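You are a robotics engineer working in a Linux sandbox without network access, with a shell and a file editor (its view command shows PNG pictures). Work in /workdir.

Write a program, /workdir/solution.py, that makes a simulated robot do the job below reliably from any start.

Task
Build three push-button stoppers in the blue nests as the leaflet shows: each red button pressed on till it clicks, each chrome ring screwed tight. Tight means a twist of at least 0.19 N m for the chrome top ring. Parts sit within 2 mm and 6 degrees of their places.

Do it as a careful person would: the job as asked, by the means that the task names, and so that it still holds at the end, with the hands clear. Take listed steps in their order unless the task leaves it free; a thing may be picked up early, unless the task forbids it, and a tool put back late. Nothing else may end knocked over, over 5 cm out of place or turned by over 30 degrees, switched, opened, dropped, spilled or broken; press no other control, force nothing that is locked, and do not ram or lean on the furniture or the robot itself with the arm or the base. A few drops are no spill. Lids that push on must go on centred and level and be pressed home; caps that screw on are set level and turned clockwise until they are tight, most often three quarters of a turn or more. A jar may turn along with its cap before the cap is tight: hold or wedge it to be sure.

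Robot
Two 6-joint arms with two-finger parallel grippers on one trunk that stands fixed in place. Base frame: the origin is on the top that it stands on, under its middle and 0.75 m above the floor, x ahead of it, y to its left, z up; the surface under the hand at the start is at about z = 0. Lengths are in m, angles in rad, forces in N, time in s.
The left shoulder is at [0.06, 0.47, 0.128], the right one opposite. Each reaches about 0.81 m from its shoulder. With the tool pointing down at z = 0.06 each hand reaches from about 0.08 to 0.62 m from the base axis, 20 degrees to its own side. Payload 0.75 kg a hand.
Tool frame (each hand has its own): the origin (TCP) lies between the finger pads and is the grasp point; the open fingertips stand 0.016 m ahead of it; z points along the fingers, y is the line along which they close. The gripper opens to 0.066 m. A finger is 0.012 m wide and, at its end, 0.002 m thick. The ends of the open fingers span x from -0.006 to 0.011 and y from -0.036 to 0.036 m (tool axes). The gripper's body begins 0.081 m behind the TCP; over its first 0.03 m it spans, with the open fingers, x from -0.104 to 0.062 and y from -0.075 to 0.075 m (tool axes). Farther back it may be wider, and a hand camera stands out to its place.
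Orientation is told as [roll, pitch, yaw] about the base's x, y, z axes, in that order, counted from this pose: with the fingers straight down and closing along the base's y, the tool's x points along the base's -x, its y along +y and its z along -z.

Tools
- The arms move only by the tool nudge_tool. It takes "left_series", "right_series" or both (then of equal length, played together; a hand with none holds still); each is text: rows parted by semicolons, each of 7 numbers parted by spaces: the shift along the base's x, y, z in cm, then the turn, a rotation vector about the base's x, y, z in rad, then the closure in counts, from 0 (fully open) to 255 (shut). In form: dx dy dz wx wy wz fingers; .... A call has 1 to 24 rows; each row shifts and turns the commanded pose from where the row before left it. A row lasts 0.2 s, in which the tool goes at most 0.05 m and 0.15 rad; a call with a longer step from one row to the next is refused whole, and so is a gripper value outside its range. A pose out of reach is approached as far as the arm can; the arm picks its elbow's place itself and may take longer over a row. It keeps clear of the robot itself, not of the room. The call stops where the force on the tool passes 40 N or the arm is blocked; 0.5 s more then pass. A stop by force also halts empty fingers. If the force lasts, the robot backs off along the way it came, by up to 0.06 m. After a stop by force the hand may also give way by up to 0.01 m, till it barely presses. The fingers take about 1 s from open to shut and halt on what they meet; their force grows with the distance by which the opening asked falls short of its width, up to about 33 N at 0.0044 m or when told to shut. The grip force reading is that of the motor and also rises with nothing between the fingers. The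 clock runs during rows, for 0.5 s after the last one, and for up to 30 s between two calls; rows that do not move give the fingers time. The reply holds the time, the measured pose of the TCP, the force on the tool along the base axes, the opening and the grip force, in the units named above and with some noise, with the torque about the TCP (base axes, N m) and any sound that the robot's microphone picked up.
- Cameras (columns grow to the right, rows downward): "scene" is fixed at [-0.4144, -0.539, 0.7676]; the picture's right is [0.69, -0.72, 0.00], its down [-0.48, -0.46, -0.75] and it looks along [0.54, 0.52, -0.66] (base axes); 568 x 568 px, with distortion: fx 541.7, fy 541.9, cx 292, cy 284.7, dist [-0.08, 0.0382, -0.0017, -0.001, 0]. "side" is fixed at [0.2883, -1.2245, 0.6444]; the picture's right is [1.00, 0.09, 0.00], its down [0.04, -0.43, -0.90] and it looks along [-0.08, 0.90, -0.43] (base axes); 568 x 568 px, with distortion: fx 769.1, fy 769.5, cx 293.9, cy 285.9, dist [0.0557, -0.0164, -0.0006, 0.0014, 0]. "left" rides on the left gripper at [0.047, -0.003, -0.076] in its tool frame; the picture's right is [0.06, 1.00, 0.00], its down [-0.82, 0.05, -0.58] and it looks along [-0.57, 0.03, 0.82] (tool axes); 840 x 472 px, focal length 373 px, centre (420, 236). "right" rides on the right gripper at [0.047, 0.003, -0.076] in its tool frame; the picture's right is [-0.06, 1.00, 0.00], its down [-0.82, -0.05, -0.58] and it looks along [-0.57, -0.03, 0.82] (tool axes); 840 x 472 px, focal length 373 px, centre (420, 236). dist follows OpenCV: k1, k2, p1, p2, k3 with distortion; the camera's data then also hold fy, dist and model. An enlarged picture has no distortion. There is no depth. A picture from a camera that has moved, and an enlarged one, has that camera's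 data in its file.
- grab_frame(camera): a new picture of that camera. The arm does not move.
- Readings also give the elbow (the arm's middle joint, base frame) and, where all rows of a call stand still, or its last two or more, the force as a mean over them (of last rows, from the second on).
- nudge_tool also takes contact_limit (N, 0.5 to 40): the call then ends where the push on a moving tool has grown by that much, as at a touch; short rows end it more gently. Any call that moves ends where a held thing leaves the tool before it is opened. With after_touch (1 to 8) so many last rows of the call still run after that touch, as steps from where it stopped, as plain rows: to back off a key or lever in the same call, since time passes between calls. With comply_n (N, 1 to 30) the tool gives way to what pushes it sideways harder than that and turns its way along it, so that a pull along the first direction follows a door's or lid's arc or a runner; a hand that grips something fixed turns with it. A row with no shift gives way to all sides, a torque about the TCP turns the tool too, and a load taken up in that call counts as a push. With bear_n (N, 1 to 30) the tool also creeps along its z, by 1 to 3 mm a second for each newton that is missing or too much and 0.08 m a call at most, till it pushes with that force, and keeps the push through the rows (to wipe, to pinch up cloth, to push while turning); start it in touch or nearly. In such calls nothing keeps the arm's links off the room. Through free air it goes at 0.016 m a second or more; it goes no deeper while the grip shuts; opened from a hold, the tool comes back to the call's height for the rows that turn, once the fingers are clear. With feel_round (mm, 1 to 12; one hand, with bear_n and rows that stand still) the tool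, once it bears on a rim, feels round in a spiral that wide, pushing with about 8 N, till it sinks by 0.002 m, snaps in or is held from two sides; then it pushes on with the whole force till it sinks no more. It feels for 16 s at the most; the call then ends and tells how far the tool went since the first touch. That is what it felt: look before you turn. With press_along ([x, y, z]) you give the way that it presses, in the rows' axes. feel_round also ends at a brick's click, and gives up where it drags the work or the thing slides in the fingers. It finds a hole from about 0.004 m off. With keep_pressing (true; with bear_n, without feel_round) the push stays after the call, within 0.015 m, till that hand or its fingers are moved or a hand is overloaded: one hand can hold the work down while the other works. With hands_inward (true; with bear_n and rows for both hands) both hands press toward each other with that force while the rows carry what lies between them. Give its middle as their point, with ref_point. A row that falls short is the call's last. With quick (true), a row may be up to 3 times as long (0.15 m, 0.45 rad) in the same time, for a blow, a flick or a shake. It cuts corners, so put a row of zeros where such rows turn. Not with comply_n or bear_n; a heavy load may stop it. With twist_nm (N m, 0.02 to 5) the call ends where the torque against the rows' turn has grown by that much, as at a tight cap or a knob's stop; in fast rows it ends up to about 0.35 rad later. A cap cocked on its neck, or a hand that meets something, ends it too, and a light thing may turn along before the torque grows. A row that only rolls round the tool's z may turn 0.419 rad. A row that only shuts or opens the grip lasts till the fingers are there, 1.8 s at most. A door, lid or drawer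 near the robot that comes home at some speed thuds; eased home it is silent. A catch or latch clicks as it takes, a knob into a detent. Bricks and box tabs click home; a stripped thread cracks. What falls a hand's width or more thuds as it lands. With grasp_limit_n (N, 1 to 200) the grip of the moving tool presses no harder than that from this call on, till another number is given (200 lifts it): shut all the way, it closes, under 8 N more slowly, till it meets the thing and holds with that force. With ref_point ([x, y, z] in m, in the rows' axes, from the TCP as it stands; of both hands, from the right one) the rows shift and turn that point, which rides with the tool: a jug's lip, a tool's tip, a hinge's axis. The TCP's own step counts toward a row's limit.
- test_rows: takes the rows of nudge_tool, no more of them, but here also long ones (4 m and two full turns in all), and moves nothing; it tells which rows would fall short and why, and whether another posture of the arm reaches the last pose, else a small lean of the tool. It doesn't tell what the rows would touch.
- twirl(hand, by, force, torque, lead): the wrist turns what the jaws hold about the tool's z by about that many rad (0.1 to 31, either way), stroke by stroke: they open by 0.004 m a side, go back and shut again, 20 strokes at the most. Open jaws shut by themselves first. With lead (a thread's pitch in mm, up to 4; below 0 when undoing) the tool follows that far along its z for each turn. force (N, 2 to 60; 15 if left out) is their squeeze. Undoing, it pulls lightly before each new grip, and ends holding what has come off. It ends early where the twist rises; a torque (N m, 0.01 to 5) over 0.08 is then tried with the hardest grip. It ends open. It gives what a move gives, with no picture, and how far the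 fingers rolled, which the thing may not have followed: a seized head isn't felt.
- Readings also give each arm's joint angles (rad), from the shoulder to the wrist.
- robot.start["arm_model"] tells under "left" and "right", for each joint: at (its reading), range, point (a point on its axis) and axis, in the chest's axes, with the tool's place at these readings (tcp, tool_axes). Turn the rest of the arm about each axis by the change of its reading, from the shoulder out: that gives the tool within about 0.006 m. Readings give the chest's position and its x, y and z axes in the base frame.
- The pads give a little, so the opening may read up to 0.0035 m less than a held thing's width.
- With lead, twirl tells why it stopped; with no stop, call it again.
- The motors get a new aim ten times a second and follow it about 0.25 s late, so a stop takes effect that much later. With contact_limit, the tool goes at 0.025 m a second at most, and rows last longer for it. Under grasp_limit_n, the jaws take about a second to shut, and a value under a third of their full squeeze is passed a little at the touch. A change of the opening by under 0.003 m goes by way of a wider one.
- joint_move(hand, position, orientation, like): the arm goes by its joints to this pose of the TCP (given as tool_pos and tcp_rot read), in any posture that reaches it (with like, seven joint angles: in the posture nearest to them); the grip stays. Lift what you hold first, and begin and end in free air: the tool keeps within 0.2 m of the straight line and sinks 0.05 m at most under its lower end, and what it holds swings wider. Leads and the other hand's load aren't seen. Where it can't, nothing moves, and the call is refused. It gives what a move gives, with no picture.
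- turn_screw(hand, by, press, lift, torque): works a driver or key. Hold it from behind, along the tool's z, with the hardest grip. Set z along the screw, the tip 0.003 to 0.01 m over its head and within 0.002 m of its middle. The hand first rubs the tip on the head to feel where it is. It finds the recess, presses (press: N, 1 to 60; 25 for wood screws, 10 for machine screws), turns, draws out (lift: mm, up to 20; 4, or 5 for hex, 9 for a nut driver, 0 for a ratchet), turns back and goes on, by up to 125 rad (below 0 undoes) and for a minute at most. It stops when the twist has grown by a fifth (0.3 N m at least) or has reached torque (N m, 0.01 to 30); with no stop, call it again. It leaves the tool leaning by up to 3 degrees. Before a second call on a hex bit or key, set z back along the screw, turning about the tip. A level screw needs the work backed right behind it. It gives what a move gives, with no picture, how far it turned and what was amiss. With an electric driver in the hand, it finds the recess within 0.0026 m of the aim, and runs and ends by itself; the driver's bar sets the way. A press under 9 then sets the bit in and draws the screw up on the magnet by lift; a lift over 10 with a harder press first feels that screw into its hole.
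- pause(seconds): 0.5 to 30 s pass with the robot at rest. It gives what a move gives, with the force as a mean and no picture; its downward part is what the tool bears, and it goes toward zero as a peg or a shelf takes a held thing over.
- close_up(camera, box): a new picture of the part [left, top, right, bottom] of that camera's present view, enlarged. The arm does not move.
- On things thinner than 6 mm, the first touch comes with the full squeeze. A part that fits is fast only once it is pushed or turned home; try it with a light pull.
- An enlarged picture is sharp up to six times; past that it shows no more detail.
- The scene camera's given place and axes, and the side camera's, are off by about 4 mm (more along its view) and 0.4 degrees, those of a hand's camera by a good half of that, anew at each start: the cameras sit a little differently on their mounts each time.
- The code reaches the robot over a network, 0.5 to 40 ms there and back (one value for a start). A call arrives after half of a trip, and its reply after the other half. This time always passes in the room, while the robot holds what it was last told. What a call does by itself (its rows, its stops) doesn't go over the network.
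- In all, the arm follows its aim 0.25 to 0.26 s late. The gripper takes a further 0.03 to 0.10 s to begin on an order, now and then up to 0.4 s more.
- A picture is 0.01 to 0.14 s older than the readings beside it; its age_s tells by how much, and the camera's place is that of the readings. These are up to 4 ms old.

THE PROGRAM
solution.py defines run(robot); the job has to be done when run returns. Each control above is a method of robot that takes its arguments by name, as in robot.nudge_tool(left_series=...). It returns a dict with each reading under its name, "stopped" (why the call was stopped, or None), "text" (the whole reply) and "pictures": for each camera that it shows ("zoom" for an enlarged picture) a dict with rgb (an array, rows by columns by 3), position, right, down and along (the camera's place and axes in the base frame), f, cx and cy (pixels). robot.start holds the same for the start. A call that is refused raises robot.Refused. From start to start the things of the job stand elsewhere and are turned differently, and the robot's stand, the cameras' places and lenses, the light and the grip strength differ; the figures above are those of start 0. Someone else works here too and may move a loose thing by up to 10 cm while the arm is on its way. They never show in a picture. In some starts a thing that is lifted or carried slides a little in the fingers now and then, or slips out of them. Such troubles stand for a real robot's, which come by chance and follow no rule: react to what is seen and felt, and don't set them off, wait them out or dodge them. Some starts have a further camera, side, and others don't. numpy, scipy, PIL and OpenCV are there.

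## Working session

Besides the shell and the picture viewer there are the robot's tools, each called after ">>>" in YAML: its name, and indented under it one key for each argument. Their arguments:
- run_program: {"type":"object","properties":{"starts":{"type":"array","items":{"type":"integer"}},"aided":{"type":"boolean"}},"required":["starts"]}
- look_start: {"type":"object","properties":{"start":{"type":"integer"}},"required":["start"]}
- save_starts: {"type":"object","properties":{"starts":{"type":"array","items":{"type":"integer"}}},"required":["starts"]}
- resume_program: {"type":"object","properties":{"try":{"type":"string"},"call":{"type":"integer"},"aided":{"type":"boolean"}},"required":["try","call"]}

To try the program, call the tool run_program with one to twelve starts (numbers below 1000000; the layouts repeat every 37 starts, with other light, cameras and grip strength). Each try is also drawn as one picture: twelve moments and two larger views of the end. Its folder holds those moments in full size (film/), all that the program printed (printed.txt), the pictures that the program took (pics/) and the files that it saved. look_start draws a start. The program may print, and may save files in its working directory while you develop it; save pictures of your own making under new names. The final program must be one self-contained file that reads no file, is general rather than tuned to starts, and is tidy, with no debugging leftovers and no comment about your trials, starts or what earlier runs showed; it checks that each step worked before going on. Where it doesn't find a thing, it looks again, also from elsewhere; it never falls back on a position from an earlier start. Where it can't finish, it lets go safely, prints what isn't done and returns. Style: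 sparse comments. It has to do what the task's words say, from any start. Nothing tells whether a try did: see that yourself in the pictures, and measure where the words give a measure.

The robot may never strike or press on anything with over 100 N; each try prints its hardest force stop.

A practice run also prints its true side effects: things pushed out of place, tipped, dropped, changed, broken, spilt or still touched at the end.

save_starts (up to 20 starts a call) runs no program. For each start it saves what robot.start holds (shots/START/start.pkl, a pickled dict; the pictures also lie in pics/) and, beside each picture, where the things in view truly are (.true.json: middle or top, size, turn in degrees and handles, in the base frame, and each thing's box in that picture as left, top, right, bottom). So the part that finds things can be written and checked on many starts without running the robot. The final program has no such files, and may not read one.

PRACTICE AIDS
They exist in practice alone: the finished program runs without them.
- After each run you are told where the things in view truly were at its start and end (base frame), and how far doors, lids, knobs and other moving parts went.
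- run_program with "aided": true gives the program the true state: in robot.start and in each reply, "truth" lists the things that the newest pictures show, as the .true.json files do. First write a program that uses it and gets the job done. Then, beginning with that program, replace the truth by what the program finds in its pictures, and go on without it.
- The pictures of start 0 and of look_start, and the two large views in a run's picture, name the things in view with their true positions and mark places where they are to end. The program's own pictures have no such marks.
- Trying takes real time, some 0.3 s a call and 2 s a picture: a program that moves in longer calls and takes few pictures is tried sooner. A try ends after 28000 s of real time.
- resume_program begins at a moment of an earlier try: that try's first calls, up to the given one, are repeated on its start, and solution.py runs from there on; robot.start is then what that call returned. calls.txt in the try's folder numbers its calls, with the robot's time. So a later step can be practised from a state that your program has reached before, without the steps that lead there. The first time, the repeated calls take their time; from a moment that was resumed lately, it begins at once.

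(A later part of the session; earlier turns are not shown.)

```bash
cd /workdir; cat src/m7_plan.py src/m8_job.py
```

```text
# ---------------------------------------------------------------- choosing grasps

CARRY_HEIGHT = .088
LEEWAY = .012


@dataclass
class Way:
    """How one hand takes a part (at a height over its foot, where it has a given width) and where it puts it."""
    cost: float = np.inf
    arm: Arm = None
    yaw: float = 0
    lean: float = 0
    grip: float = 0
    width: float = 0
    put_yaw: float = 0
    target: np.ndarray = None


def yaws_across(pose):
    """Tool headings at which the fingers close across a part's axis."""
    return YAWS if abs(pose[2, 2]) > .9 else heading(pose[:, 2]) + np.array([0, np.pi])


def endwise(held):
    return abs(held[1, 2]) > .7


def lowest_tip(tool):
    return carry(tool, FINGERTIPS)[:, 2].min()


def grasp_pose(part, way):
    pose = tool_pose(carry(part.pose, [0, 0, way.grip]), way.yaw, way.lean) @ shift(*-PAD)
    floor = part.kind.lowest(part.pose)
    if part.kind is BODY and way.grip > BODY.grip:
        floor += .034
    elif floor > .025:
        return pose
    return raised(pose, max(floor + .001 - lowest_tip(pose), 0))


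def hover_pose(grasp):
    """Back along the fingers, so that the part stays in the middle of the picture."""
    return grasp @ shift(z=-min((.115 - grasp[2, 3]) / -grasp[2, 2], .12))


def carry_pose(tool, kind, held):
    return raised(tool, CARRY_HEIGHT - min(lowest_tip(tool), kind.lowest(tool @ held)))


def gripped(part, way, tool):
    """A part's pose in the tool frame once the fingers have squared and centred it."""
    held = inverse(tool) @ part.pose @ shift(z=way.grip)
    held[:3, :3] = turn(*np.cross(held[:3, 2], held[:3, 2] * ([0, 1, 0] if endwise(held) else [1, 0, 1])))[:3, :3] @ held[:3, :3]
    held[1, 3] = 0
    flip = part.kind in REVERSIBLE and held[2, 2] > .15
    return held @ (shift(z=part.kind.height - way.grip) @ turn(y=np.pi) if flip else shift(z=-way.grip))


def put_pose(kind, held, target, yaw):
    """The tool pose that holds a part at the target; the lug of a standing body settles the heading."""
    tilt = np.arctan2(target[:2, 2] @ [np.cos(yaw), np.sin(yaw)], target[2, 2])
    pose = tool_pose([0, 0, 0], yaw, 0 if endwise(held) else np.arctan2(-held[0, 2], -held[2, 2]) - tilt)
    if kind is BODY and standing(target):
        pose = turn(z=heading(target[:, 0]) - heading((pose @ held)[:, 0])) @ pose
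    return shift(*target[:3, 3] - carry(pose, held[:3, 3])) @ pose


def stop_short(put, rim):
    return raised(put, max(rim + .002 - lowest_tip(put), 0))


class Planner:
    def __init__(self, station):
        self.station = station
        self.tried = []

    def strain(self, arm, low, high, opening, posts):
        """How awkward it is to work at a pose and to come to it from above."""
        q, above = arm.solve(low), [arm.solve(pose) for pose in high]
        if q is None or any(joints is None for joints in above):
            return np.inf
        gap = self.station.clearance(arm, q, opening, posts)
        if gap < -.003 or any(self.station.clearance(arm, joints, opening, posts) < .006 for joints in above):
            return np.inf
        stretch, spheres = min(joints[2] for joints in [q, *above]), hand_spheres(opening)
        from_shoulder = np.linalg.norm((carry(low, spheres[:, :3]) - SHOULDER[arm.name])[:, :2], axis=1) - spheres[:, 3]
        return (4 * ramp(stretch, 1.2, .5) + 20 * ramp(gap, .001, -.003) + 3 * ramp(gap, .012, 0) + ramp(gap, .03, 0)
                + 2 * ramp(q[2], 2.5, 2.95) + 2 * ramp(abs(q[5]), 2.4, 2.9) + .15 * abs(q[5]) + 2 * ramp(q[4], .5, .1)
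                + 3 * np.arccos(min(-low[2, 2], 1)) + 4 * ramp(from_shoulder.min(), .12, .08))

    def setbacks(self, part):
        return sum(distance(place, part.middle) < .015 for place, _ in self.tried)

    def worn(self, part, way):
        """Extra cost of a way that is like one already tried at this place."""
        return sum(2 + 4 * (abs(wrapped(old.yaw - way.yaw)) + abs(old.lean - way.lean) < .3) for place, old in self.tried
                   if distance(place, part.middle) < .015 and old.arm is way.arm and abs(wrapped(old.yaw - way.yaw)) < .7)

    def ways(self, part):
        """Springs are held at the middle when they lie, bodies beside the lug, above it or, upside down, by the neck.

        What has rolled against something can still be taken by its ends."""
        kind, leans = part.kind, (0, .25, -.25, .5, -.5) if upright(part.pose) else (0, .4, -.4, .7, -.7, .8, -.8, .9, -.9)
        for arm, lean, yaw in product(self.station.arms, leans, yaws_across(part.pose)):
            way, lug = Way(0, arm, yaw, lean, kind.grip, kind.width), yaw - heading(part.pose[:, 0])
            if kind is SPRING and not standing(part.pose):
                way.grip = kind.height / 2
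            elif kind is BODY and upright(part.pose):
                way.cost = abs(np.sin(lug)) + .5 * (np.cos(lug) > 0)
                if abs(np.sin(lug)) > .8:
                    way.cost, way.grip, way.width = 4, .039, .048
            elif kind is BODY and part.pose[2, 2] < -.9:
                way.grip, way.width = .008, .0325
            yield way
            if abs(part.pose[2, 2]) < .3 and kind is not VALVE and abs(lean) < .5:
                yield Way(5, arm, yaw + np.pi / 2, lean, kind.height / 2, kind.height)

    def grasps(self, part):
        station, posts, found = self.station, self.station.posts(part.middle), []
        for way in self.ways(part):
            grasp, opening = grasp_pose(part, way), min(way.width + LEEWAY, FULL_OPENING)
            held = gripped(part, way, grasp)
            way.cost += self.strain(way.arm, grasp, [hover_pose(grasp), carry_pose(grasp, part.kind, held)], opening, posts)
            if way.cost < np.inf:
                tips = carry(grasp, [[x, y, .016] for x in (-.003, .01) for y in (-opening / 2, opening / 2)])
                way.cost += self.worn(part, way) + 3 * any(station.floor(tip) > tip[2] for tip in tips)
                found.append((way, held))
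        return sorted(found, key=lambda option: option[0].cost)

    def put(self, arm, kind, held, target, rim):
        """Cost and heading of the easiest way to set a held part down."""
        posts, best = self.station.posts(target[:3, 3]), (np.inf, 0)
        if endwise(held):
            yaws = [] if standing(target) else [heading(target[:, 2]) - held[1, 2] * np.pi / 2]
        else:
            yaws = [0] if kind is BODY and standing(target) else yaws_across(target)
        for yaw in yaws:
            pose = put_pose(kind, held, target, yaw)
            if pose[2, 2] < -.55:
                pose = stop_short(pose, rim)
                above = [carry_pose(pose, kind, held), hover_pose(pose)]
                best = min(best, (self.strain(arm, pose, above, kind.width + .008, posts), yaw))
        return best

    def direct(self, kind, grasps, target, rim):
        best, puts = Way(), {}
        for way, held in grasps:
            if way.cost >= best.cost:
                break
            key = way.arm, *held[:3, 2].round(2), *held[:3, 0].round(2) * (kind is BODY)
            if key not in puts:
                puts[key] = self.put(way.arm, kind, held, target, rim)
            cost, yaw = puts[key]
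            if way.cost + cost < best.cost:
                best = replace(way, cost=way.cost + cost, put_yaw=yaw, target=target)
        return best

    def free_spots(self, part, goal):
        """Bare places on the mat, a few for each arm, from which the goal is easy to serve."""
        station = self.station
        cells, spots = station.cells, []
        room = np.minimum(from_posts(cells * [1, 1, 0], station.posts(part.middle)).min(1), station.from_furniture(cells) - .04)
        bare = [max(station.floor(cell + .04 * np.array([x, y, 0])) for x in (-1, 0, 1) for y in (-1, 0, 1)) == 0 for cell in cells]
        cells, room = cells[bare & (room > .05) & (cells[:, 0] > .1)], room[bare & (room > .05) & (cells[:, 0] > .1)]
        reach = [np.linalg.norm(cells[:, :2] - point[:2], axis=1) for point in SHOULDER.values()]
        for bother in (np.maximum(*reach), abs(reach[0] - .38), abs(reach[1] - .38)):
            score = bother + .2 * np.linalg.norm(cells - goal[:3, 3], axis=1) - np.minimum(room, .09)
            for _ in range(2):
                spots.append(cells[score.argmin()] * [1, 1, 0])
                score[np.linalg.norm(cells - spots[-1], axis=1) < .08] += 1
        return spots

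    def righting(self, part, goal):
        """A move that stands a fallen part on a free spot or, failing that, lays it where this can be done."""
        kind, grasps, spots = part.kind, self.grasps(part), self.free_spots(part, goal)
        for tilt in (0, kind.tilts[0]):
            targets = [shift(*spot) @ kind.rest(tilt, yaw) for spot in spots for yaw in (YAWS[::3] if tilt or kind is BODY else [0])]
            ways = [way for way in (self.direct(kind, grasps, target, -.001) for target in targets) if way.arm]
            for way in ways if tilt else []:
                way.cost += min((onward.cost for onward, held in self.grasps(Part(kind, way.target)) if held[2, 2] < -.6), default=99)
            if ways:
                return min(ways, key=lambda way: way.cost)
        return Way()

    def route(self, part, goal, stopovers=1):
        """The first leg of the easiest way to the goal, with the cost of the whole."""
        if not upright(part.pose):
            return self.righting(part, goal)
        kind, grasps = part.kind, self.grasps(part)
        best = self.direct(kind, grasps, goal, kind.rim)
        if best.cost < 7 or not stopovers:
            return best
        for spot in self.free_spots(part, goal):
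            for heading_there in np.pi + np.array([0, .8, -.8, 1.6, -1.6] if kind is BODY else [0]):
                target = shift(*spot) @ turn(z=heading_there)
                first = self.direct(kind, grasps, target, -.001)
                if first.cost + 1 < best.cost:
                    part.pose, pose = target, part.pose
                    first.cost += self.route(part, goal, stopovers - 1).cost + 1
                    part.pose = pose
                    best = min(best, first, key=lambda way: way.cost)
                    break
        return best


# ---------------------------------------------------------------- handling one part

def lower(arm, pose, point, stride=.005):
    """Steers a point down in short steps and tells how far short it ended; where it is held up, it eases off."""
    start, end, pushed = carry(arm.pose, point)[2], carry(pose, point)[2], 0
    aims = list(np.linspace(start, end, int(abs(start - end) / stride) + 2)[1:])
    while aims:
        if arm.steer(raised(pose, aims[0] - end), point)['stopped']:
            raise Failed(f'the {arm.name} hand was stopped')
        short = carry(arm.pose, point)[2] - aims[0]
        if short < .0022:
            aims, pushed = aims[1:], 0
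            continue
        pushed += short
        if pushed > .009 or pushed > .004 and arm.force[2] > 7:
            arm.send([np.r_[0, 0, pushed, 0, 0, 0]])
            return aims[0] + short - end
    return carry(arm.pose, point)[2] - end


def line_up(arm, pose, point):
    """Steers till the point is over its place, sinking the last bit as it does so."""
    for height in (.006, .003, .0015, .0005, 0, 0, 0):
        arm.steer(raised(pose, height), point)
        if height < .002 and distance(carry(arm.pose, point), carry(pose, point)) < .0007:
            return


def back_off(arm, stride=.02):
    """Goes back along the fingers or, where the arm cannot go that way, straight up."""
    hover = hover_pose(arm.pose)
    arm.move(raised(arm.pose, max(.085 - lowest_tip(arm.pose), 0)) if arm.solve(hover) is None else hover, stride)


def withdraw(arm, opening):
    arm.grip(opening)
    arm.move(raised(arm.pose, max(.08 - lowest_tip(arm.pose), .01)), .007, rest=0)
    arm.set_opening(FULL_OPENING)
    back_off(arm)


class Handling:
    """Takes a part with one hand and keeps track of how it sits between the fingers."""

    def __init__(self, station, part, way):
        self.station, self.part, self.way = station, part, way
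        self.arm, self.kind, self.held, self.anchor = way.arm, part.kind, None, None

    @property
    def foot(self):
        return self.held[:3, 3]

    def holding(self):
        return self.held is not None and self.arm.width > .0015

    def sight(self):
        """Measures the part afresh: by its edges where it has fallen or its colour is lost in glare."""
        station, part, kind = self.station, self.part, self.kind
        view, before = self.arm.look(), replace(part)
        if not upright(part.pose) or part not in station.observe(view):
            fit = locate_edges(view, kind, before.pose)
            if fit.support > .3 and contrast(view, kind, fit.pose)[0] > .5:
                part.update(sighting(view, kind, fit.pose, before.quality))
                station.forget(part)
                station.loose.append(part)
            elif upright(part.pose):
                raise Failed(f'a {kind.name} is not where it was')
        lug_lost = kind is BODY and upright(part.pose) and not (part.lug_seen and part.pose[:, 0] @ before.pose[:, 0] > .985)
        if not part.lies_like(before) or lug_lost:
            raise Failed(f'a {kind.name} does not lie as expected')

    def pick(self):
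        station, part, way, arm, kind = self.station, self.part, self.way, self.arm, self.kind
        station.call_in(arm)
        arm.set_opening(way.width + .03)
        station.travel(arm, hover_pose(grasp_pose(part, way)))
        self.sight()
        grasp, opening = grasp_pose(part, way), min(way.width + LEEWAY, FULL_OPENING)
        if not arm.can_reach(grasp) or station.clearance(arm, arm.solve(grasp), opening, station.posts(part.middle)) < -.005:
            raise Failed(f'a {kind.name} cannot be taken that way')
        back = (part.post[3] + .006 - lowest_tip(grasp)) / -grasp[2, 2]
        if station.clearance(arm, arm.solve(grasp @ shift(z=-back)), arm.width, station.posts(part.middle)) < .004:
            arm.grip(opening)
        arm.move(grasp @ shift(z=-back - .004))
        self.sight()
        grasp = grasp_pose(part, way)
        arm.set_opening(opening)
        arm.steer(grasp @ shift(z=-back), PAD)
        if back > .025:
            arm.steer(grasp @ shift(z=-back / 2), PAD)
        arm.steer(grasp @ shift(z=-max(.011 - lowest_tip(grasp), .005)), PAD)
        if lower(arm, grasp, PAD) > .0045:
            raise Failed(f'the fingers met something beside a {kind.name}')
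        arm.grip(0)
        if abs(arm.width + .001 - way.width) > .0035:
            raise Failed(f'a {kind.name} was not gripped well')
        self.held = self.anchor = gripped(part, way, arm.pose)
        station.forget(part)
        self.check_hold()
        start = arm.pose
        for height in (.004, .010):
            arm.steer(raised(start, height), PAD)
        arm.move(carry_pose(start, kind, self.held), .012)
        self.check_hold()

    def check_hold(self):
        """Measures where the part now sits, and tells whether it has slid.

        One picture tells little about range, so that is kept from the last grip or slide."""
        if not self.holding():
            raise Failed(f'a {self.kind.name} slipped out of the fingers')
        view, kind, before = self.arm.look(), self.kind, self.held
        near = locate_held(view, kind, self.anchor, .001, (5, 3, 2), any_ground=True)
        far = locate_held(view, kind, before, .004, (24, 14, 8, 4, 2, 2))
        fit = far if far.edges > 1.2 * near.edges + 4 else near
        if fit.support > .4:
            was, now = (carry(pose, [0, 0, kind.height / 2]) - view.eye for pose in (view.tool @ self.anchor, fit.pose))
            slid = fit is far or np.linalg.norm(np.cross(was, now)) / np.linalg.norm(now) > .0008
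            if slid and before is not self.anchor:
                fit = locate_held(view, kind, inverse(view.tool) @ fit.pose, .003, (3, 2), any_ground=True)
            pose = turned_to_lug(view, fit.pose, .3) if kind is BODY else None
            self.held = inverse(view.tool) @ (fit.pose if pose is None else pose)
            if slid or before is self.anchor:
                self.anchor = self.held.copy()
        change = abs(step_between(before, self.held))
        return change[:3].max() > .001 or change[3:].max() > .04

    def let_go(self):
        self.held = None
        withdraw(self.arm, self.way.width + .008)

    def aim(self, target):
        return put_pose(self.kind, self.held, target, self.way.put_yaw)

    def bring(self, target, height):
        """Carries the part over the target and lines it up with its foot at the given height."""
        self.station.travel(self.arm, carry_pose(self.aim(target), self.kind, self.held))
        self.check_hold()
        for _ in range(3):
            line_up(self.arm, raised(self.aim(target), height - target[2, 3]), self.foot)
            if not self.check_hold():
                break

    def set_down(self, target):
        self.bring(target, target[2, 3] + .012)
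        lower(self.arm, stop_short(raised(self.aim(target), -.001), -.001), self.foot)
        self.part.pose = target
        self.station.loose.append(self.part)
        self.let_go()

    def insert(self, seat):
        """Where the part is held up, it is tried a little off along the line of sight, or with the lug turned."""
        arm, kind, target = self.arm, self.kind, seat
        for search in (1, -1, 2, -2, 0):
            self.bring(target, kind.entry + .003)
            put = stop_short(raised(self.aim(target), -.002), kind.rim)
            arm.sounds = ''
            short = lower(arm, put, self.foot)
            if self.press() if kind is BUTTON and short < .009 else short < .005:
                return self.let_go()
            arm.move(carry_pose(arm.pose, kind, self.held), .006)
            if self.check_hold():
                target = seat
            elif kind is BODY and short < .014:
                target = seat @ turn(z=.1 * search)
            else:
                target = shift(*carry(turn(z=heading(arm.pose[:, 0])), [.0014 * search, 0, 0])) @ seat
        raise Jammed(f'a {kind.name} does not go in')

    def press(self):
        arm, pushed = self.arm, 0
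        while 'snap' not in arm.sounds and pushed < .018 and self.holding():
            arm.send([np.r_[0, 0, -.002, 0, 0, 0], np.zeros(6)])
            pushed += .002
        if pushed:
            arm.send([np.r_[0, 0, pushed, 0, 0, 0]])
        return 'snap' in arm.sounds


# ---------------------------------------------------------------- the job

TIGHT = .38


class Job:
    def __init__(self, robot):
        self.station = Station(robot)
        self.planner = Planner(self.station)
        self.fitted, self.tight, self.jams = self.station.fitted, [False] * 3, [0] * 3
        self.stems = np.zeros((3, 3))
        self.trouble_spot = None

    def seat(self, kind, index):
        guide = .5 if kind in (BODY, RING) else 1
        return shift(*self.stems[index] * guide) @ self.station.nest(index) @ shift(z=kind.seat) @ turn(z=np.pi)

    def inspect(self, view, kind, index):
        nest = self.station.nest(index)
        if kind in (VALVE, GASKET, BODY, SPRING):
            stem = locate_stem(view, nest)
            if stem.support > .7 and distance(stem.pose[:, 3], nest[:, 3]) < .003:
                self.stems[index, :2] = (stem.pose - nest)[:2, 3]
        return shows_seated(view, kind, self.seat(kind, index))

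    def easiest(self, poses, extra=lambda arm, pose: 0):
        """The arm and pose, of those given, that strain least."""
        options = [(self.planner.strain(arm, pose, [], FULL_OPENING, self.station.posts(pose[:3, 3])), arm, pose)
                   for arm in self.station.arms for pose in poses]
        options = [(cost + extra(arm, pose), arm, pose) for cost, arm, pose in options if cost < np.inf]
        if not options:
            raise Failed('a place is out of reach')
        return min(options, key=lambda option: option[0])[1:]

    def view_from(self, poses):
        return self.station.look_from(*self.easiest(poses))

    def is_seated(self, kind, index):
        """Looks into a nest, first from the side of its pins."""
        point = carry(self.station.nest(index), [-.005, 0, .125])
        return any(self.inspect(self.view_from([tool_pose(point, side + yaw) for yaw in (0, .3, -.3, .6, -.6)]), kind, index)
                   for side in (0, 1, -1))

    def examine(self, hint, enough=CLEAR):
        """Looks down on what may be a part, from several sides while in doubt, and returns the part that is there."""
        station, kind, belief, yaws, found = self.station, hint.kind, hint.quality, YAWS[::2], None
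        others = [part for part in surest(station.loose, .7) if not part.meets(hint)]
        if not upright(hint.pose):
            station.forget(hint)
        for _ in range(3):
            try:
                view = self.view_from([tool_pose(hint.middle, yaw, lean) @ shift(z=-.11) for yaw in yaws for lean in (0, .3, -.3)])
            except Failed:
                break
            seen = [part for part in surest(station.observe(view), .45) if part.kind is kind and part not in others
                    and upright(part.pose) and distance(part.middle, hint.middle) < .035]
            station.hide_known(view, others)
            best = station.part_at(view, kind, hint.middle, seen)
            if best.quality > enough and not (seen and upright(best.pose)):
                found = best
            elif seen:
                found = seen[0]
            belief = max(belief - .25, best.quality - .15)
            if (found.lug_seen or kind is not BODY or not upright(found.pose)) if found else belief < FAINT:
                break
            yaws = yaws[abs(wrapped(yaws - heading(-view.tool[:, 0]))) > 1]
        station.forget(hint, *(part for part in station.loose if found and part.meets(found) and part not in others))
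        if found:
            found.quality = max(found.quality, CLEAR)
            station.loose.append(found)
        return found

    def search(self, kind, count, enough=CLEAR):
        """Looks over the table till so many parts of a kind are known, and tells whether they are."""
        known, examined = self.station.stock(kind), []
        leads = self.station.leads(kind, known, self.trouble_spot, enough - .2)
        while len(known) < count and (lead := next(leads, None)):
            if not any(lead.meets(old) for old in known + examined):
                examined.append(lead)
                part = self.examine(lead, enough)
                known += [part] if part and not any(part.meets(old) for old in known) else []
        return len(known) >= count

    def screw(self, index):
        """One stroke of the wrist on a ring; tells how far it turned and whether the twist rose to tight."""
        station, point = self.station, carry(self.seat(RING, index), [0, 0, .018])
        arm, pose = self.easiest([tool_pose(point, yaw) for yaw in YAWS], lambda arm, pose: 9 * abs(arm.solve(pose)[5] + 2.5))
        station.call_in(arm)
        station.travel(arm, raised(pose, .03))
        try:
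            line_up(arm, raised(pose, .016), np.zeros(3))
            short = lower(arm, pose, np.zeros(3))
            if short < .004:
                arm.grip(0)
            if abs(arm.width + .001 - RING.width) > .003:
                raise Failed('a ring was not gripped for turning')
            first = arm.q[5]
            while arm.q[5] < 2.55 and arm.twist < TIGHT:
                roll = arm.command(arm.q, arm.slack)[:3, 2] * np.clip(TIGHT + .07 - arm.twist, .1, .3)
                before = arm.q[5]
                if arm.send([np.r_[0, 0, 0, roll], np.zeros(6), np.zeros(6)], bear_n=2)['stopped'] or arm.q[5] < before + .02:
                    break
            return arm.q[5] - first, arm.twist >= TIGHT
        finally:
            withdraw(arm, FULL_OPENING)

    def tighten(self, index):
        turned = 0
        for _ in range(6):
            try:
                angle, tight = self.screw(index)
            except Failed as trouble:
                print(trouble)
                continue
            turned += angle
            if tight:
                return turned > 2 * np.pi
        return False

    def waiting(self, kind):
        return [index for index, count in enumerate(self.fitted) if count == KINDS.index(kind) and self.jams[index] < 3]

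    def choose(self, kind):
        """The next part of a kind: a fallen one, else the rightmost of the surest, as the nests are filled from the right."""
        station, setbacks = self.station, self.planner.setbacks
        for enough in (CLEAR, SURE):
            self.search(kind, 1, enough)
        if min(map(setbacks, station.stock(kind)), default=0) == 3:
            self.search(kind, len(station.stock(kind)) + 1)
        parts = [part for part in station.stock(kind) if setbacks(part) < 6]
        parts = sorted(parts, key=lambda part: setbacks(part) // 2)[:len(self.waiting(kind))]
        return min(parts, key=lambda part: (setbacks(part) // 2, upright(part.pose), part.middle[1]), default=None)

    def fit(self, part, index):
        """Takes a part to a nest, or a step nearer to it."""
        kind, goal = part.kind, self.seat(part.kind, index)
        way, place = self.planner.route(part, goal), part.middle
        handling = Handling(self.station, part, way)
        try:
            if way.arm is None:
                raise Failed(f'a {kind.name} is out of reach')
            handling.pick()
            if way.target is not goal:
                handling.set_down(way.target)
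                self.trouble_spot = part.middle
                return self.examine(part, SURE)
            handling.insert(goal)
        except Failed as trouble:
            print(trouble)
            self.planner.tried.append((place, way))
            self.jams[index] += isinstance(trouble, Jammed)
            return self.recover(handling)
        if not self.inspect(way.arm.look(), kind, index) and not self.is_seated(kind, index):
            self.trouble_spot = goal[:3, 3]
            if self.search(kind, len(self.waiting(kind))):
                raise Failed(f'a {kind.name} did not stay in its nest')
        self.count(index)

    def count(self, index):
        station = self.station
        self.fitted[index] += 1
        station.forget(*(part for part in station.loose if not station.needs(part.kind)))
        if self.fitted[index] == len(KINDS):
            self.tight[index] = self.tighten(index)

    def put_aside(self, handling):
        arm, kind, part = handling.arm, handling.kind, handling.part
        as_found = shift(*-np.r_[part.middle[:2], kind.lowest(part.pose)]) @ part.pose
        targets = [shift(*spot) @ rest for spot in self.planner.free_spots(part, arm.pose) for rest in (turn(z=np.pi), as_found)]
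        puts = [(*self.planner.put(arm, kind, handling.held, target, -.001), target) for target in targets]
        for cost, handling.way.put_yaw, target in sorted(puts, key=lambda put: put[0]):
            try:
                if handling.holding() and cost < np.inf:
                    arm.move(carry_pose(arm.pose, kind, handling.held), .008)
                    handling.set_down(target)
            except Failed as trouble:
                print(trouble)
        if handling.holding():
            lower(arm, raised(arm.pose, -kind.lowest(arm.pose @ handling.held)), handling.foot)
            handling.let_go()

    def recover(self, handling):
        """Frees the hand and finds out where the part has got to."""
        arm, kind, part = handling.arm, handling.kind, handling.part
        self.trouble_spot = part.middle
        if arm:
            arm.send([np.zeros(6)] * 4)
            self.trouble_spot = arm.pose[:3, 3]
            if handling.holding():
                self.put_aside(handling)
            if arm.pose[2, 3] < .11:
                arm.grip(max(handling.way.width + .008, arm.width))
                back_off(arm, .008)
        if handling.anchor is None or part in self.station.loose:
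            self.examine(part, SURE)
            return
        for index in self.waiting(kind):
            if distance(self.station.nest(index)[:, 3], self.trouble_spot) < .08 and self.is_seated(kind, index):
                return self.count(index)
        self.search(kind, len(self.waiting(kind)))

    def fit_all(self, kind):
        for _ in range(20):
            try:
                if not self.waiting(kind) or not (part := self.choose(kind)):
                    return
                self.fit(part, self.waiting(kind)[0])
            except Failed as trouble:
                print(trouble)

    def build(self):
        """A second round takes up any part that was hidden or boxed in by others in the first."""
        station = self.station
        station.calibrate()
        for _ in station.survey():
            if all(len(station.stock(kind)) >= 3 for kind in KINDS):
                break
        for _ in range(2):
            for kind in KINDS:
                self.fit_all(kind)
            self.planner.tried.clear()

    def clear_hands(self):
        for arm in self.station.arms:
            arm.grip(FULL_OPENING)
            self.station.park(arm)

    def report(self):
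        for index, count in enumerate(self.fitted):
            if count < len(KINDS):
                print(f'Not done: stopper {index + 1} lacks its', ', '.join(kind.name for kind in KINDS[count:]))
            elif not self.tight[index]:
                print(f'Not done: the ring of stopper {index + 1} is not screwed down tight')


def run(robot):
    job = Job(robot)
    for stage in (job.build, job.clear_hands):
        try:
            stage()
        except (Failed, robot.Refused) as trouble:
            print(f'Giving up: {trouble}')
    job.report()
```

```bash
cd /workdir; cat src/m1_geom.py src/m2_arm.py src/m3_view.py
```

```text
"""Builds three push-button stoppers in the blue nests, in the order of the leaflet."""
from dataclasses import dataclass, replace
from itertools import product

import cv2
import numpy as np
from scipy.optimize import least_squares
from scipy.spatial.transform import Rotation

MM = 1e-3


class Failed(Exception):
    """A step did not work out."""


class Jammed(Failed):
    """A part does not go into its nest."""


# ---------------------------------------------------------------- geometry

def shift(x=0., y=0., z=0.):
    pose = np.eye(4)
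    pose[:3, 3] = x, y, z
    return pose


def turn(x=0., y=0., z=0.):
    pose = np.eye(4)
    pose[:3, :3] = cv2.Rodrigues(np.array([x, y, z], float))[0]
    return pose


def inverse(pose):
    return np.linalg.inv(pose)


def carry(pose, points):
    return np.asarray(points, float) @ pose[:3, :3].T + pose[:3, 3]


def step_between(a, b):
    """Shift and rotation vector, in base axes, that take pose a to pose b."""
    return np.r_[b[:3, 3] - a[:3, 3], Rotation.from_matrix(b[:3, :3] @ a[:3, :3].T).as_rotvec()]


def stepped(pose, step):
    out = pose.copy()
    out[:3, :3] = turn(*step[3:])[:3, :3] @ pose[:3, :3]
    out[:3, 3] += step[:3]
    return out


def raised(pose, height):
    return shift(z=height) @ pose


def tool_pose(position, yaw=0., lean=0.):
    """Fingers down; a positive lean points them away from the camera's side."""
    return shift(*position) @ turn(z=yaw) @ turn(y=np.pi - lean)


def heading(vector):
    return np.arctan2(vector[1], vector[0])


def wrapped(angle):
    return (angle + np.pi) % (2 * np.pi) - np.pi


def distance(a, b):
    return np.hypot(a[0] - b[0], a[1] - b[1])


def ramp(x, low, high):
    return np.clip((x - low) / (high - low), 0, 1)


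# ---------------------------------------------------------------- kinematics

SHOULDER = {'left': np.array([.06, .47, .128]), 'right': np.array([.06, -.47, .128])}
JOINT_SIGN = {'left': np.array([-1, 1, 1, -1, 1, -1]), 'right': np.ones(6)}
LINKS = np.array([[0, 0, 0], [.05955, 0, .3], [0, 0, .2], [0, 0, .1], [0, 0, .1048], [0, 0, .095]])
JOINT_AXIS = (2, 1, 1, 2, 1, 2)
JOINT_LOW = np.array([-2.9, -1.7, .5, -2.9, -1.7, -2.93])
JOINT_HIGH = np.array([2.9, 1.15, 2.95, 2.9, 2.1, 2.93])


def forward(hand, q, jacobian=False):
    pose, columns = shift(*SHOULDER[hand]), []
    for angle, axis, link in zip(q, JOINT_AXIS, LINKS):
        columns.append(np.r_[pose[:3, 3], pose[:3, axis]])
        pose = pose @ turn(*np.eye(3)[axis] * angle) @ shift(*link)
    if not jacobian:
        return pose
    points, axes = np.hsplit(np.array(columns), 2)
    return pose, np.r_[np.cross(axes, pose[:3, 3] - points).T, axes.T]


def joints_for(hand, pose):
    """Elbow-up solution, or None if the wrist is out of reach."""
    upper, fore = np.linalg.norm(LINKS[1]), LINKS[2, 2] + LINKS[3, 2]
    crook = np.arctan2(LINKS[1, 0], LINKS[1, 2])
    x, y, z = carry(pose, -LINKS[4] - LINKS[5]) - SHOULDER[hand]
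    cosine = (x * x + y * y + z * z - upper ** 2 - fore ** 2) / (2 * upper * fore)
    if abs(cosine) > 1:
        return None
    bend = np.arccos(cosine)
    waist = np.arctan2(y, x)
    shoulder = np.arctan2(np.hypot(x, y), z) - np.arctan2(fore * np.sin(bend), upper + fore * cosine) - crook
    wrist = (turn(z=waist) @ turn(y=shoulder + bend + crook)).T @ pose
    return np.array([waist, shoulder, bend + crook, np.arctan2(wrist[1, 2], wrist[0, 2]),
                     np.arccos(np.clip(wrist[2, 2], -1, 1)), np.arctan2(wrist[2, 1], -wrist[2, 0])])


# ---------------------------------------------------------------- arms

FULL_OPENING = .066
FINGER_TINT = np.array([1.025, 1.02, .955])
FELT = np.array([0, 1, 1, 0, 1, 0], bool)


def joint_lag(q, slack):
    """How far the command leads each joint; slack runs from -1 to 1 across the band in which friction holds it."""
    droop = np.interp(q[1], [-.45, 0, .2, .6], [-.010, -.014, -.022, -.029])
    friction = np.array([.0025, np.clip(.015 + .011 * q[1], .010, .023), .0075, .003, .0045, .003])
    return np.array([0, droop, -.004, 0, 0, 0]) + slack * friction


class Arm:
    def __init__(self, robot, name):
        self.robot, self.name = robot, name
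        self.offset, self.base = np.zeros(6), np.zeros(3)
        self.slack = np.zeros(6)
        self.closure, self.sounds = 0, ''
        self.read(robot.start)
        picture = robot.start['pictures'][name]
        self.mount = self.stated_mount = inverse(forward(name, self.q)) @ camera_pose(picture)
        grey = np.median(np.r_[picture['rgb'][260:300, 20:120], picture['rgb'][262:290, 720:820]], axis=(0, 1)) + 1
        self.white_balance = grey.mean() / grey * FINGER_TINT

    def read(self, reply):
        """Blends the tool and joint readings, which are rounded independently."""
        value = lambda key: np.array(reply[f'{self.name}_{key}'])
        q = value('joint angles')[[0, 1, 3, 4, 5, 6]] * JOINT_SIGN[self.name]
        told = shift(*value('tool_pos'))
        told[:3, :3] = Rotation.from_euler('xyz', value('tcp_rot')).as_matrix() @ np.diag([-1, 1, -1])
        pose, jacobian = forward(self.name, q, True)
        weight = np.array([7, 7, 7, 1, 1, 1])
        self.q = q + np.linalg.lstsq(np.r_[jacobian * weight[:, None], np.eye(6)],
                                     np.r_[step_between(pose, told) * weight, np.zeros(6)], rcond=None)[0]
        self.width, self.twist = float(value('grip_width')), -value('ft_torque') @ pose[:3, 2]
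        self.sounds += str(reply.get('heard', ''))
        self.force = np.array(reply.get(f'{self.name}_mean force', value('contact_force')))
        torques = -jacobian.T @ np.r_[self.force, value('ft_torque') + np.cross(self.force, .2 * pose[:3, 2])]
        self.effort = (torques + [0, .57, .1, 0, 0, 0]) / [.16, 1.63 + 1.21 * q[1], 1.5, .06, .29, .02]
        return reply

    def pose_at(self, q):
        return shift(*self.base) @ forward(self.name, q + self.offset)

    @property
    def pose(self):
        return self.pose_at(self.q)

    def solve(self, pose):
        q = joints_for(self.name, shift(*-self.base) @ pose)
        if q is None or (q - self.offset < JOINT_LOW).any() or (q - self.offset > JOINT_HIGH).any():
            return None
        return q - self.offset

    def text(self, steps):
        return ';'.join(' '.join(f'{v:.5f}' for v in np.r_[step[:3] * 100, step[3:]]) + f' {self.closure}'
                        for step in steps)

    def send(self, steps, **options):
        before = self.q
        for first in range(0, len(steps), 24):
            series = {f'{self.name}_series': self.text(steps[first:first + 24])}
            try:
                reply = self.read(self.robot.nudge_tool(**series, **options))
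            except self.robot.Refused as refusal:
                raise Failed(f'a move was refused: {refusal}') from None
            if reply['stopped']:
                break
        sliding = ((self.q - before) * np.sign(self.effort) > .0015) & (abs(self.effort) > .55)
        self.slack = np.where(FELT, np.clip(self.effort * np.where(sliding, 2, 1.1), -1, 1), self.slack)
        return reply

    def command(self, q, slack):
        return forward(self.name, q + joint_lag(q, slack))

    def follow(self, path, rest=2, **options):
        """Plays a path of joint angles, leading each joint by its droop and friction."""
        here, aims = self.q, [self.command(self.q, self.slack)]
        for q in path:
            slack = np.where(abs(q - here) > .001, np.sign(q - here), self.slack)
            if len(aims) == 1 and abs(slack - self.slack)[1:3].max() > .4:
                aims.append(self.command(here, slack))
            aims.append(self.command(q, slack))
            here, self.slack = q, slack
        steps = []
        for a, b in zip(aims, aims[1:]):
            step = step_between(a, b)
            count = int(max(np.linalg.norm(step[:3]) / .048, np.linalg.norm(step[3:]) / .145)) + 1
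            steps += [step / count] * count
        return self.send(steps + [np.zeros(6)] * rest, **options)

    def line(self, start, goal, stride):
        step = step_between(start, goal)
        count = int(max(np.linalg.norm(step[:3]) / stride, np.linalg.norm(step[3:]) / .12)) + 1
        path = [self.solve(stepped(start, step * (k + 1) / count)) for k in range(count)]
        if any(q is None for q in path):
            raise Failed(f'the {self.name} arm cannot reach that far')
        return path

    def move(self, goal, stride=.02, rest=2, **options):
        return self.follow(self.line(self.pose, goal, stride), rest, **options)

    def steer(self, goal, point, **options):
        """One short, exact step that takes a point riding with the tool to where the goal pose puts it.

        Turning rows and reversing joints are less exact, so small errors of either sort are left alone."""
        before, pose = self.q, self.pose
        if np.linalg.norm(step_between(pose, goal)[3:]) < .014:
            goal = shift(*(carry(goal, point) - carry(pose, point)) * [.9, .9, 1]) @ pose
        target = self.line(pose, goal, 1)[-1]
        slack = np.where(abs(target - before) > np.array([1.2, 5, 6, 4, 8, 4]) * 1e-3, np.sign(target - before), self.slack)
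        step = step_between(self.command(before, self.slack), self.command(target, slack))
        if np.linalg.norm(step[:3]) > .045 or np.linalg.norm(step[3:]) > .1:
            return self.move(goal, **options)
        if np.linalg.norm(step[3:]) < .011:
            step[3:] = 0
        reply = self.send([step, np.zeros(6), np.zeros(6)], **options)
        crept = np.clip(slack + (target - self.q) / (joint_lag(target, 1) - joint_lag(target, 0)), -1, 1)
        self.slack = np.where(FELT, self.slack, np.where(abs(self.q - before) > .001, np.sign(self.q - before), crept))
        return reply

    def can_reach(self, goal):
        """Asks the robot, which also knows where the arm would meet its own body."""
        if self.solve(goal) is None:
            return False
        step = step_between(forward(self.name, self.q), forward(self.name, self.solve(goal)))
        reply = self.robot.test_rows(**{f'{self.name}_series': self.text([step])})
        return f'{self.name} hand would fall short' not in reply

    def set_opening(self, width):
        self.closure = int(np.clip(255 * (1 - width / FULL_OPENING), 0, 255))

    def grip(self, width, **options):
        self.set_opening(width)
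        return self.send([np.zeros(6)], **options)

    def look(self):
        picture = self.robot.grab_frame(camera=self.name)['pictures'][self.name]
        q = joints_for(self.name, camera_pose(picture) @ inverse(self.stated_mount))
        return View(self, picture, self.q if q is None else q, self.width)


# ---------------------------------------------------------------- pictures

FINGERTIPS = np.array([[-1, 0, 16], [8.5, 0, 16]]) * MM
PAD = np.array([.002, 0, .012])


def camera_pose(picture):
    u, _, v = np.linalg.svd(np.array([picture['right'], picture['down'], picture['along']], float).T)
    pose = shift(*picture['position'])
    pose[:3, :3] = u @ v
    return pose


def sample(image, uv):
    uv = np.clip(uv - .5, -9, 9999).astype(np.float32)
    return cv2.remap(image, uv[..., 0], uv[..., 1], cv2.INTER_LINEAR)


class View:
    """A hand camera's picture; its pose follows the arm's present calibration."""

    def __init__(self, arm, picture, q, opening):
        self.arm, self.q, self.opening, self.white_balance = arm, q, opening, arm.white_balance
        self.focal, self.centre = picture['f'], np.array([picture['cx'], picture['cy']])
        self.image = cv2.GaussianBlur((picture['rgb'] * arm.white_balance).astype(np.float32), (0, 0), .6)
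        self.colours = colour_maps(self.image)
        self.update()

    def update(self):
        self.tool = self.arm.pose_at(self.q)
        self.pose = self.tool @ self.arm.mount
        self.eye = self.pose[:3, 3]
        self.clear = np.ones(self.image.shape[:2], np.float32)
        for side in (-1, 1):
            self.blank(self.clear, carry(self.tool, finger_corners(side, self.opening)), 3)

    def pixels(self, local):
        return local[..., :2] / np.maximum(local[..., 2:], .004) * self.focal + self.centre

    def project(self, points):
        return self.pixels((points - self.eye) @ self.pose[:3, :3])

    def shows(self, points):
        return sample(self.clear, self.project(np.atleast_2d(points))[None]).min() > .5

    def blank(self, mask, points, margin=1):
        polygon = cv2.convexHull(self.project(points).astype(np.int32))
        cv2.fillConvexPoly(mask, polygon, 0)
        cv2.polylines(mask, [polygon], True, 0, max(2 * margin, 1))


def colour_maps(image):
    """Soft masks of the colours that matter; black and steel are told apart against the mat's brightness."""
    r, g, b = np.log(cv2.GaussianBlur(image, (0, 0), .7) + 8).transpose(2, 0, 1)
    glare = ramp(r, 5.3, 5.55)
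    maps = {'blue': ramp(b - r, .38, .73) * ramp(b - g, .05, .23),
            'mat': ramp(g - r, .05, .16) * ramp(g - b, -.02, .04),
            'red': ramp(r - g, .3, .6) * ramp(b - g, -.47, -.27),
            'orange': ramp(r - b + .35 * glare, .65, 1.05) * ramp(g - b + .17 * glare, .32, .52) * ramp(r - g, .15, .35)}
    green = maps['mat'] * (g - r) > .23
    level = np.percentile(g[green], 30) if green.sum() > 2000 else np.log(75)
    sharp = np.log(image[..., 1] + 8)
    texture = cv2.blur(np.hypot(cv2.Sobel(sharp, -1, 1, 0), cv2.Sobel(sharp, -1, 0, 1)) / 8, (3, 3))
    maps['grey'] = np.clip(1 - sum(maps.values()), 0, 1)
    maps['steel'] = maps['grey'] * ramp(g - level, .15, .45)
    maps['black'] = maps['grey'] - maps['steel']
    maps['brown'] = ramp(r - b, .25, .5)
    maps['wire'] = maps['grey'] * ramp(texture, .02, .045) * ramp(cv2.dilate(g, np.ones((3, 3))) - level, -.1, .2)
    return maps


def finger_corners(side, opening):
    corners = np.array([[8.5, 0, 16], [-1, 0, 16], [8.5, 2, 16], [-18, 0, -60], [31, 0, -60], [31, 32, -60],
                        [-18, 32, -60]]) * MM
    return (corners + [0, opening / 2, 0]) * [1, side, 1]


# ---------------------------------------------------------------- fitting outlines to pictures

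ROUND = np.linspace(0, 2 * np.pi, 48, endpoint=False)


def lathe(*profile, x=0, y=0):
    """Points of a round, convex piece from (radius, height) pairs in mm."""
    return np.vstack([np.c_[x + r * np.cos(ROUND), y + r * np.sin(ROUND), np.full(len(ROUND), z)]
                      for r, z in profile]) * MM


def block(xs, ys, zs):
    return np.array([[x, y, z] for x in xs for y in ys for z in zs]) * MM


def silhouette(view, pose, piece, spacing=3):
    """Evenly spaced points of a convex piece's outline, with outward normals in the picture."""
    uv = view.project(carry(pose, piece))
    order = cv2.convexHull(uv.astype(np.float32), returnPoints=False).ravel()
    order = np.r_[order, order[0]]
    sides = np.diff(uv[order], axis=0)
    lengths = np.linalg.norm(sides, axis=1) + 1e-9
    ends = np.cumsum(lengths)
    count = int(np.clip(ends[-1] / spacing, 16, 160))
    along = (np.arange(count) + .5) * ends[-1] / count
    k = np.searchsorted(ends, along)
    back = ((ends[k] - along) / lengths[k])[:, None]
    return piece[order[k]] * back + piece[order[k + 1]] * (1 - back), sides[k, ::-1] * [1, -1] / lengths[k, None]


def covered(view, pose, points, piece):
    """How many pixels deep the points lie inside a piece's outline."""
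    polygon = cv2.convexHull(view.project(carry(pose, piece)).astype(np.float32))
    return np.array([cv2.pointPolygonTest(polygon, (u, v), True) for u, v in view.project(carry(pose, points)).tolist()])


def find_edges(view, uv, normals, inner, outer, reach):
    """Offsets along the normals to the strongest edge between the two colours."""
    offsets = np.arange(-reach - 4, reach + 4.1, .5)
    line = uv[:, None] + normals[:, None] * offsets[:, None]
    colour, inner, outer = (sample(image, line) for image in (view.image, inner, outer))
    count, rows = len(offsets) - 16, np.arange(len(uv))
    contrast = np.linalg.norm(colour[:, 9:-7] - colour[:, 7:-9], axis=2)
    gate = (inner[:, 2:2 + count] + inner[:, 4:4 + count]) * (outer[:, 12:12 + count] + outer[:, 14:14 + count]) / 4
    k = np.clip((np.sqrt(contrast) * gate).argmax(1), 1, count - 2)
    for _ in range(2):
        k = np.clip(k + np.argmax([contrast[rows, k + d] for d in (-1, 0, 1)], axis=0) - 1, 1, count - 2)
    before, peak, after = (contrast[rows, k + d] for d in (-1, 0, 1))
    fraction = np.clip(.5 * (before - after) / np.minimum(before - 2 * peak + after, -1e-6), -1, 1)
    return offsets[8 + k] + .5 * fraction, (gate[rows, k] > .4) & (peak > 2.5)


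@dataclass
class Fit:
    pose: np.ndarray
    edges: int
    support: float
    information: np.ndarray


def fit_outline(view, outline, guess, spread, reaches, start=None, clear=None):
    """Moves a model until its outline lies on the picture's edges.

    The outline yields (points, normals, inner colour, outer colour). The spread is the doubt in the guess: six
    deviations along the base axes, or a matrix whose columns are the ways it may be wrong."""
    spread = np.asarray(spread, float)
    prior = np.linalg.inv(np.diag(spread ** 2) if spread.ndim == 1 else spread @ spread.T)
    pose, clear = guess if start is None else start, view.clear if clear is None else clear
    for reach in reaches:
        found, expected = [np.zeros((0, 7))], 0
        for points, normals, inner, outer in outline(view, pose):
            if len(points):
                uv = view.project(carry(pose, points))
                offset, good = find_edges(view, uv, normals, inner, outer, reach)
                visible = sample(clear, uv[None])[0] > .9
                found.append(np.c_[points, normals, uv + normals * offset[:, None]][good & visible])
                expected += visible.sum()
        points, normals, edges = np.hsplit(np.vstack(found), [3, 5])
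        for _ in range(4):
            world = carry(pose, points)
            local = (world - view.eye) @ view.pose[:3, :3]
            miss = ((edges - view.pixels(local)) * normals).sum(1)
            slope = np.c_[normals, -(normals * local[:, :2]).sum(1) / local[:, 2]] * view.focal / local[:, 2:]
            slope = slope @ view.pose[:3, :3].T
            jacobian = np.c_[slope, np.cross(world - pose[:3, 3], slope)]
            weighted = jacobian.T / (1 + (miss / max(.2 * reach, .5)) ** 2) / max(.3 * reach, 1) ** 2
            information = weighted @ jacobian
            pose = stepped(pose, np.linalg.solve(information + prior, weighted @ miss - prior @ step_between(guess, pose)))
    close = int((abs(miss) < 1.2).sum())
    return Fit(pose, close, close / max(expected, 1), information)
```

```bash
cd /workdir; time python3 dev/i3.py 2>&1 | tail -70
```

```text
19 12 184 90 {0: 0.0, 90: 0.79, 180: 0.52} 90 [-0.3  0.2 -1. ] [] 
19 12 186 90 {0: 0.0, 90: 0.79, 180: 0.46} 92 [ 0.1  1.6 -1.9] [] 
19 12 188 90 {0: 0.0, 90: 0.69, 180: 0.36} 93 [ 0.7  1.4 -1.4] [] 
19 12 191 90 {0: 0.0, 90: 0.57, 180: 0.17} 94 [-1.5 -0.9 -1.7] [] 
19 12 242 90 {0: 0.0, 90: 0.82, 180: 0.44} 93 [ 0.6  0.5 -0.7] [] 
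19 14 449 180 {0: 0.0, 90: 0.59, 180: 0.58} 87 [-19.    4.5  19.2] [] WRONG
19 14 451 180 {0: 0.0, 90: 0.26, 180: 0.42} 180 [ 0.3  0.6 -1.7] [] 
19 14 453 180 {0: 0.9, 90: 0.52, 180: 0.78} 0 [-0.8  1.   1.9] [] WRONG
19 14 456 180 {0: 0.69, 90: 0.66, 180: 0.97} 180 [-0.5  0.5 -0.4] [] 
22 86 1067 180 {0: 0.0, 90: 0.51, 180: 0.56} 180 [-1.6  1.3  2.6] [] 
22 86 1072 180 {0: 0.0, 90: 0.54, 180: 0.52} 90 [-8.1 -1.7 19.5] [] WRONG
22 86 1077 180 {0: 0.0, 90: 0.56, 180: 0.74} 180 [-2.3  0.2 -0. ] [] 
22 86 1084 180 {0: 0.77, 90: 0.55, 180: 0.81} 180 [-2.9 -0.1  0.3] [] 
22 82 697 0 {0: 0.92, 90: 0.49, 180: 0.63} 0 [ 0.5  0.6 -2.4] [0.67] 
22 82 796 0 {0: 0.93, 90: 0.52, 180: 0.63} 0 [ 1.5 -0.7 -3.4] [0.67] 
22 82 890 0 {0: 0.83, 90: 0.43, 180: 0.61} 0 [-0.9 -1.4 -2.2] [0.67] 
22 83 768 0 {0: 0.89, 90: 0.56, 180: 0.64} 0 [ 0.7  0.5 -1.2] [0.84] 
22 83 865 0 {0: 0.79, 90: 0.38, 180: 0.59} 0 [-0.2  1.4 -1. ] [0.46] 
22 84 840 0 {0: 0.53, 90: 0.54, 180: 0.73} 180 [ 1.1 -4.2  0.6] [0.78] WRONG
22 84 939 0 {0: 0.88, 90: 0.32, 180: 0.63} 0 [ 0.4  1.  -2.4] [0.44] 
22 84 972 0 {0: 0.86, 90: 0.34, 180: 0.56} 0 [ 0.7 -1.2 -3.4] [0.41] 
22 85 802 0 {0: 0.0, 90: 0.23, 180: 0.73} 180 [ 1.4 -2.  -1.2] [] WRONG
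22 85 807 0 {0: 0.0, 90: 0.16, 180: 0.39} 180 [1.  1.1 2.6] [] WRONG
22 85 901 0 {0: 0.79, 90: 0.23, 180: 0.57} 0 [ 0.   0.9 -0.8] [0.37] 
22 85 990 0 {0: 0.77, 90: 0.52, 180: 0.74} 0 [-0.5  0.3 -2.1] [0.42] 
22 86 780 0 {0: 0.83, 90: 0.44, 180: 0.68} 0 [ 3.2  1.8 -2.5] [0.94] 
22 86 873 0 {0: 0.85, 90: 0.44, 180: 0.62} 0 [ 0.5 -0.7 -2.4] [0.49] 
22 87 624 0 {0: 0.92, 90: 0.46, 180: 0.58} 0 [ 1.1  0.2 -2.6] [0.81] 
22 87 716 0 {0: 0.74, 90: 0.44, 180: 0.61} 0 [-1.2  1.9 -2.2] [0.51] 
22 88 828 0 {0: 0.9, 90: 0.38, 180: 0.66} 0 [ 0.5  0.6 -2.5] [0.61] 
22 88 1007 0 {0: 0.77, 90: 0.47, 180: 0.7} 0 [ 3.7 -0.  -2.1] [0.72] 
22 89 901 0 {0: 0.84, 90: 0.49, 180: 0.61} 0 [ 0.3  0.9 -2.5] [0.74] 
22 89 988 0 {0: 0.76, 90: 0.52, 180: 0.63} 0 [-1.3  2.1 -1.8] [0.65] 
22 89 1010 0 {0: 0.62, 90: 0.47, 180: 0.58} 0 [-5.5  2.5 -3.7] [0.43] 
22 90 730 0 {0: 0.87, 90: 0.49, 180: 0.55} 0 [ 1.  -0.  -2.5] [0.71] 
22 90 921 0 {0: 0.84, 90: 0.58, 180: 0.68} 0 [ 1.7 -1.6 -2.5] [0.69] 
22 91 749 0 {0: 0.96, 90: 0.53, 180: 0.67} 0 [ 1.2 -0.1 -2.6] [0.64] 
22 92 753 0 {0: 0.72, 90: 0.5, 180: 0.65} 0 [ 0.7 -2.2 -4.1] [] 
22 92 758 0 {0: 0.69, 90: 0.46, 180: 0.54} 0 [ 1.8 -1.1 -3. ] [0.37] 
22 92 945 0 {0: 0.81, 90: 0.43, 180: 0.69} 0 [-0.   0.8 -2.5] [0.53] 
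22 93 770 0 {0: 0.83, 90: 0.54, 180: 0.58} 0 [ 3.3  0.7 -3. ] [0.68] 
22 93 864 0 {0: 0.74, 90: 0.56, 180: 0.64} 0 [ 1.7  0.8 -1.1] [0.76] 
real	0m45.694s
user	0m53.466s
sys	0m2.743s
```

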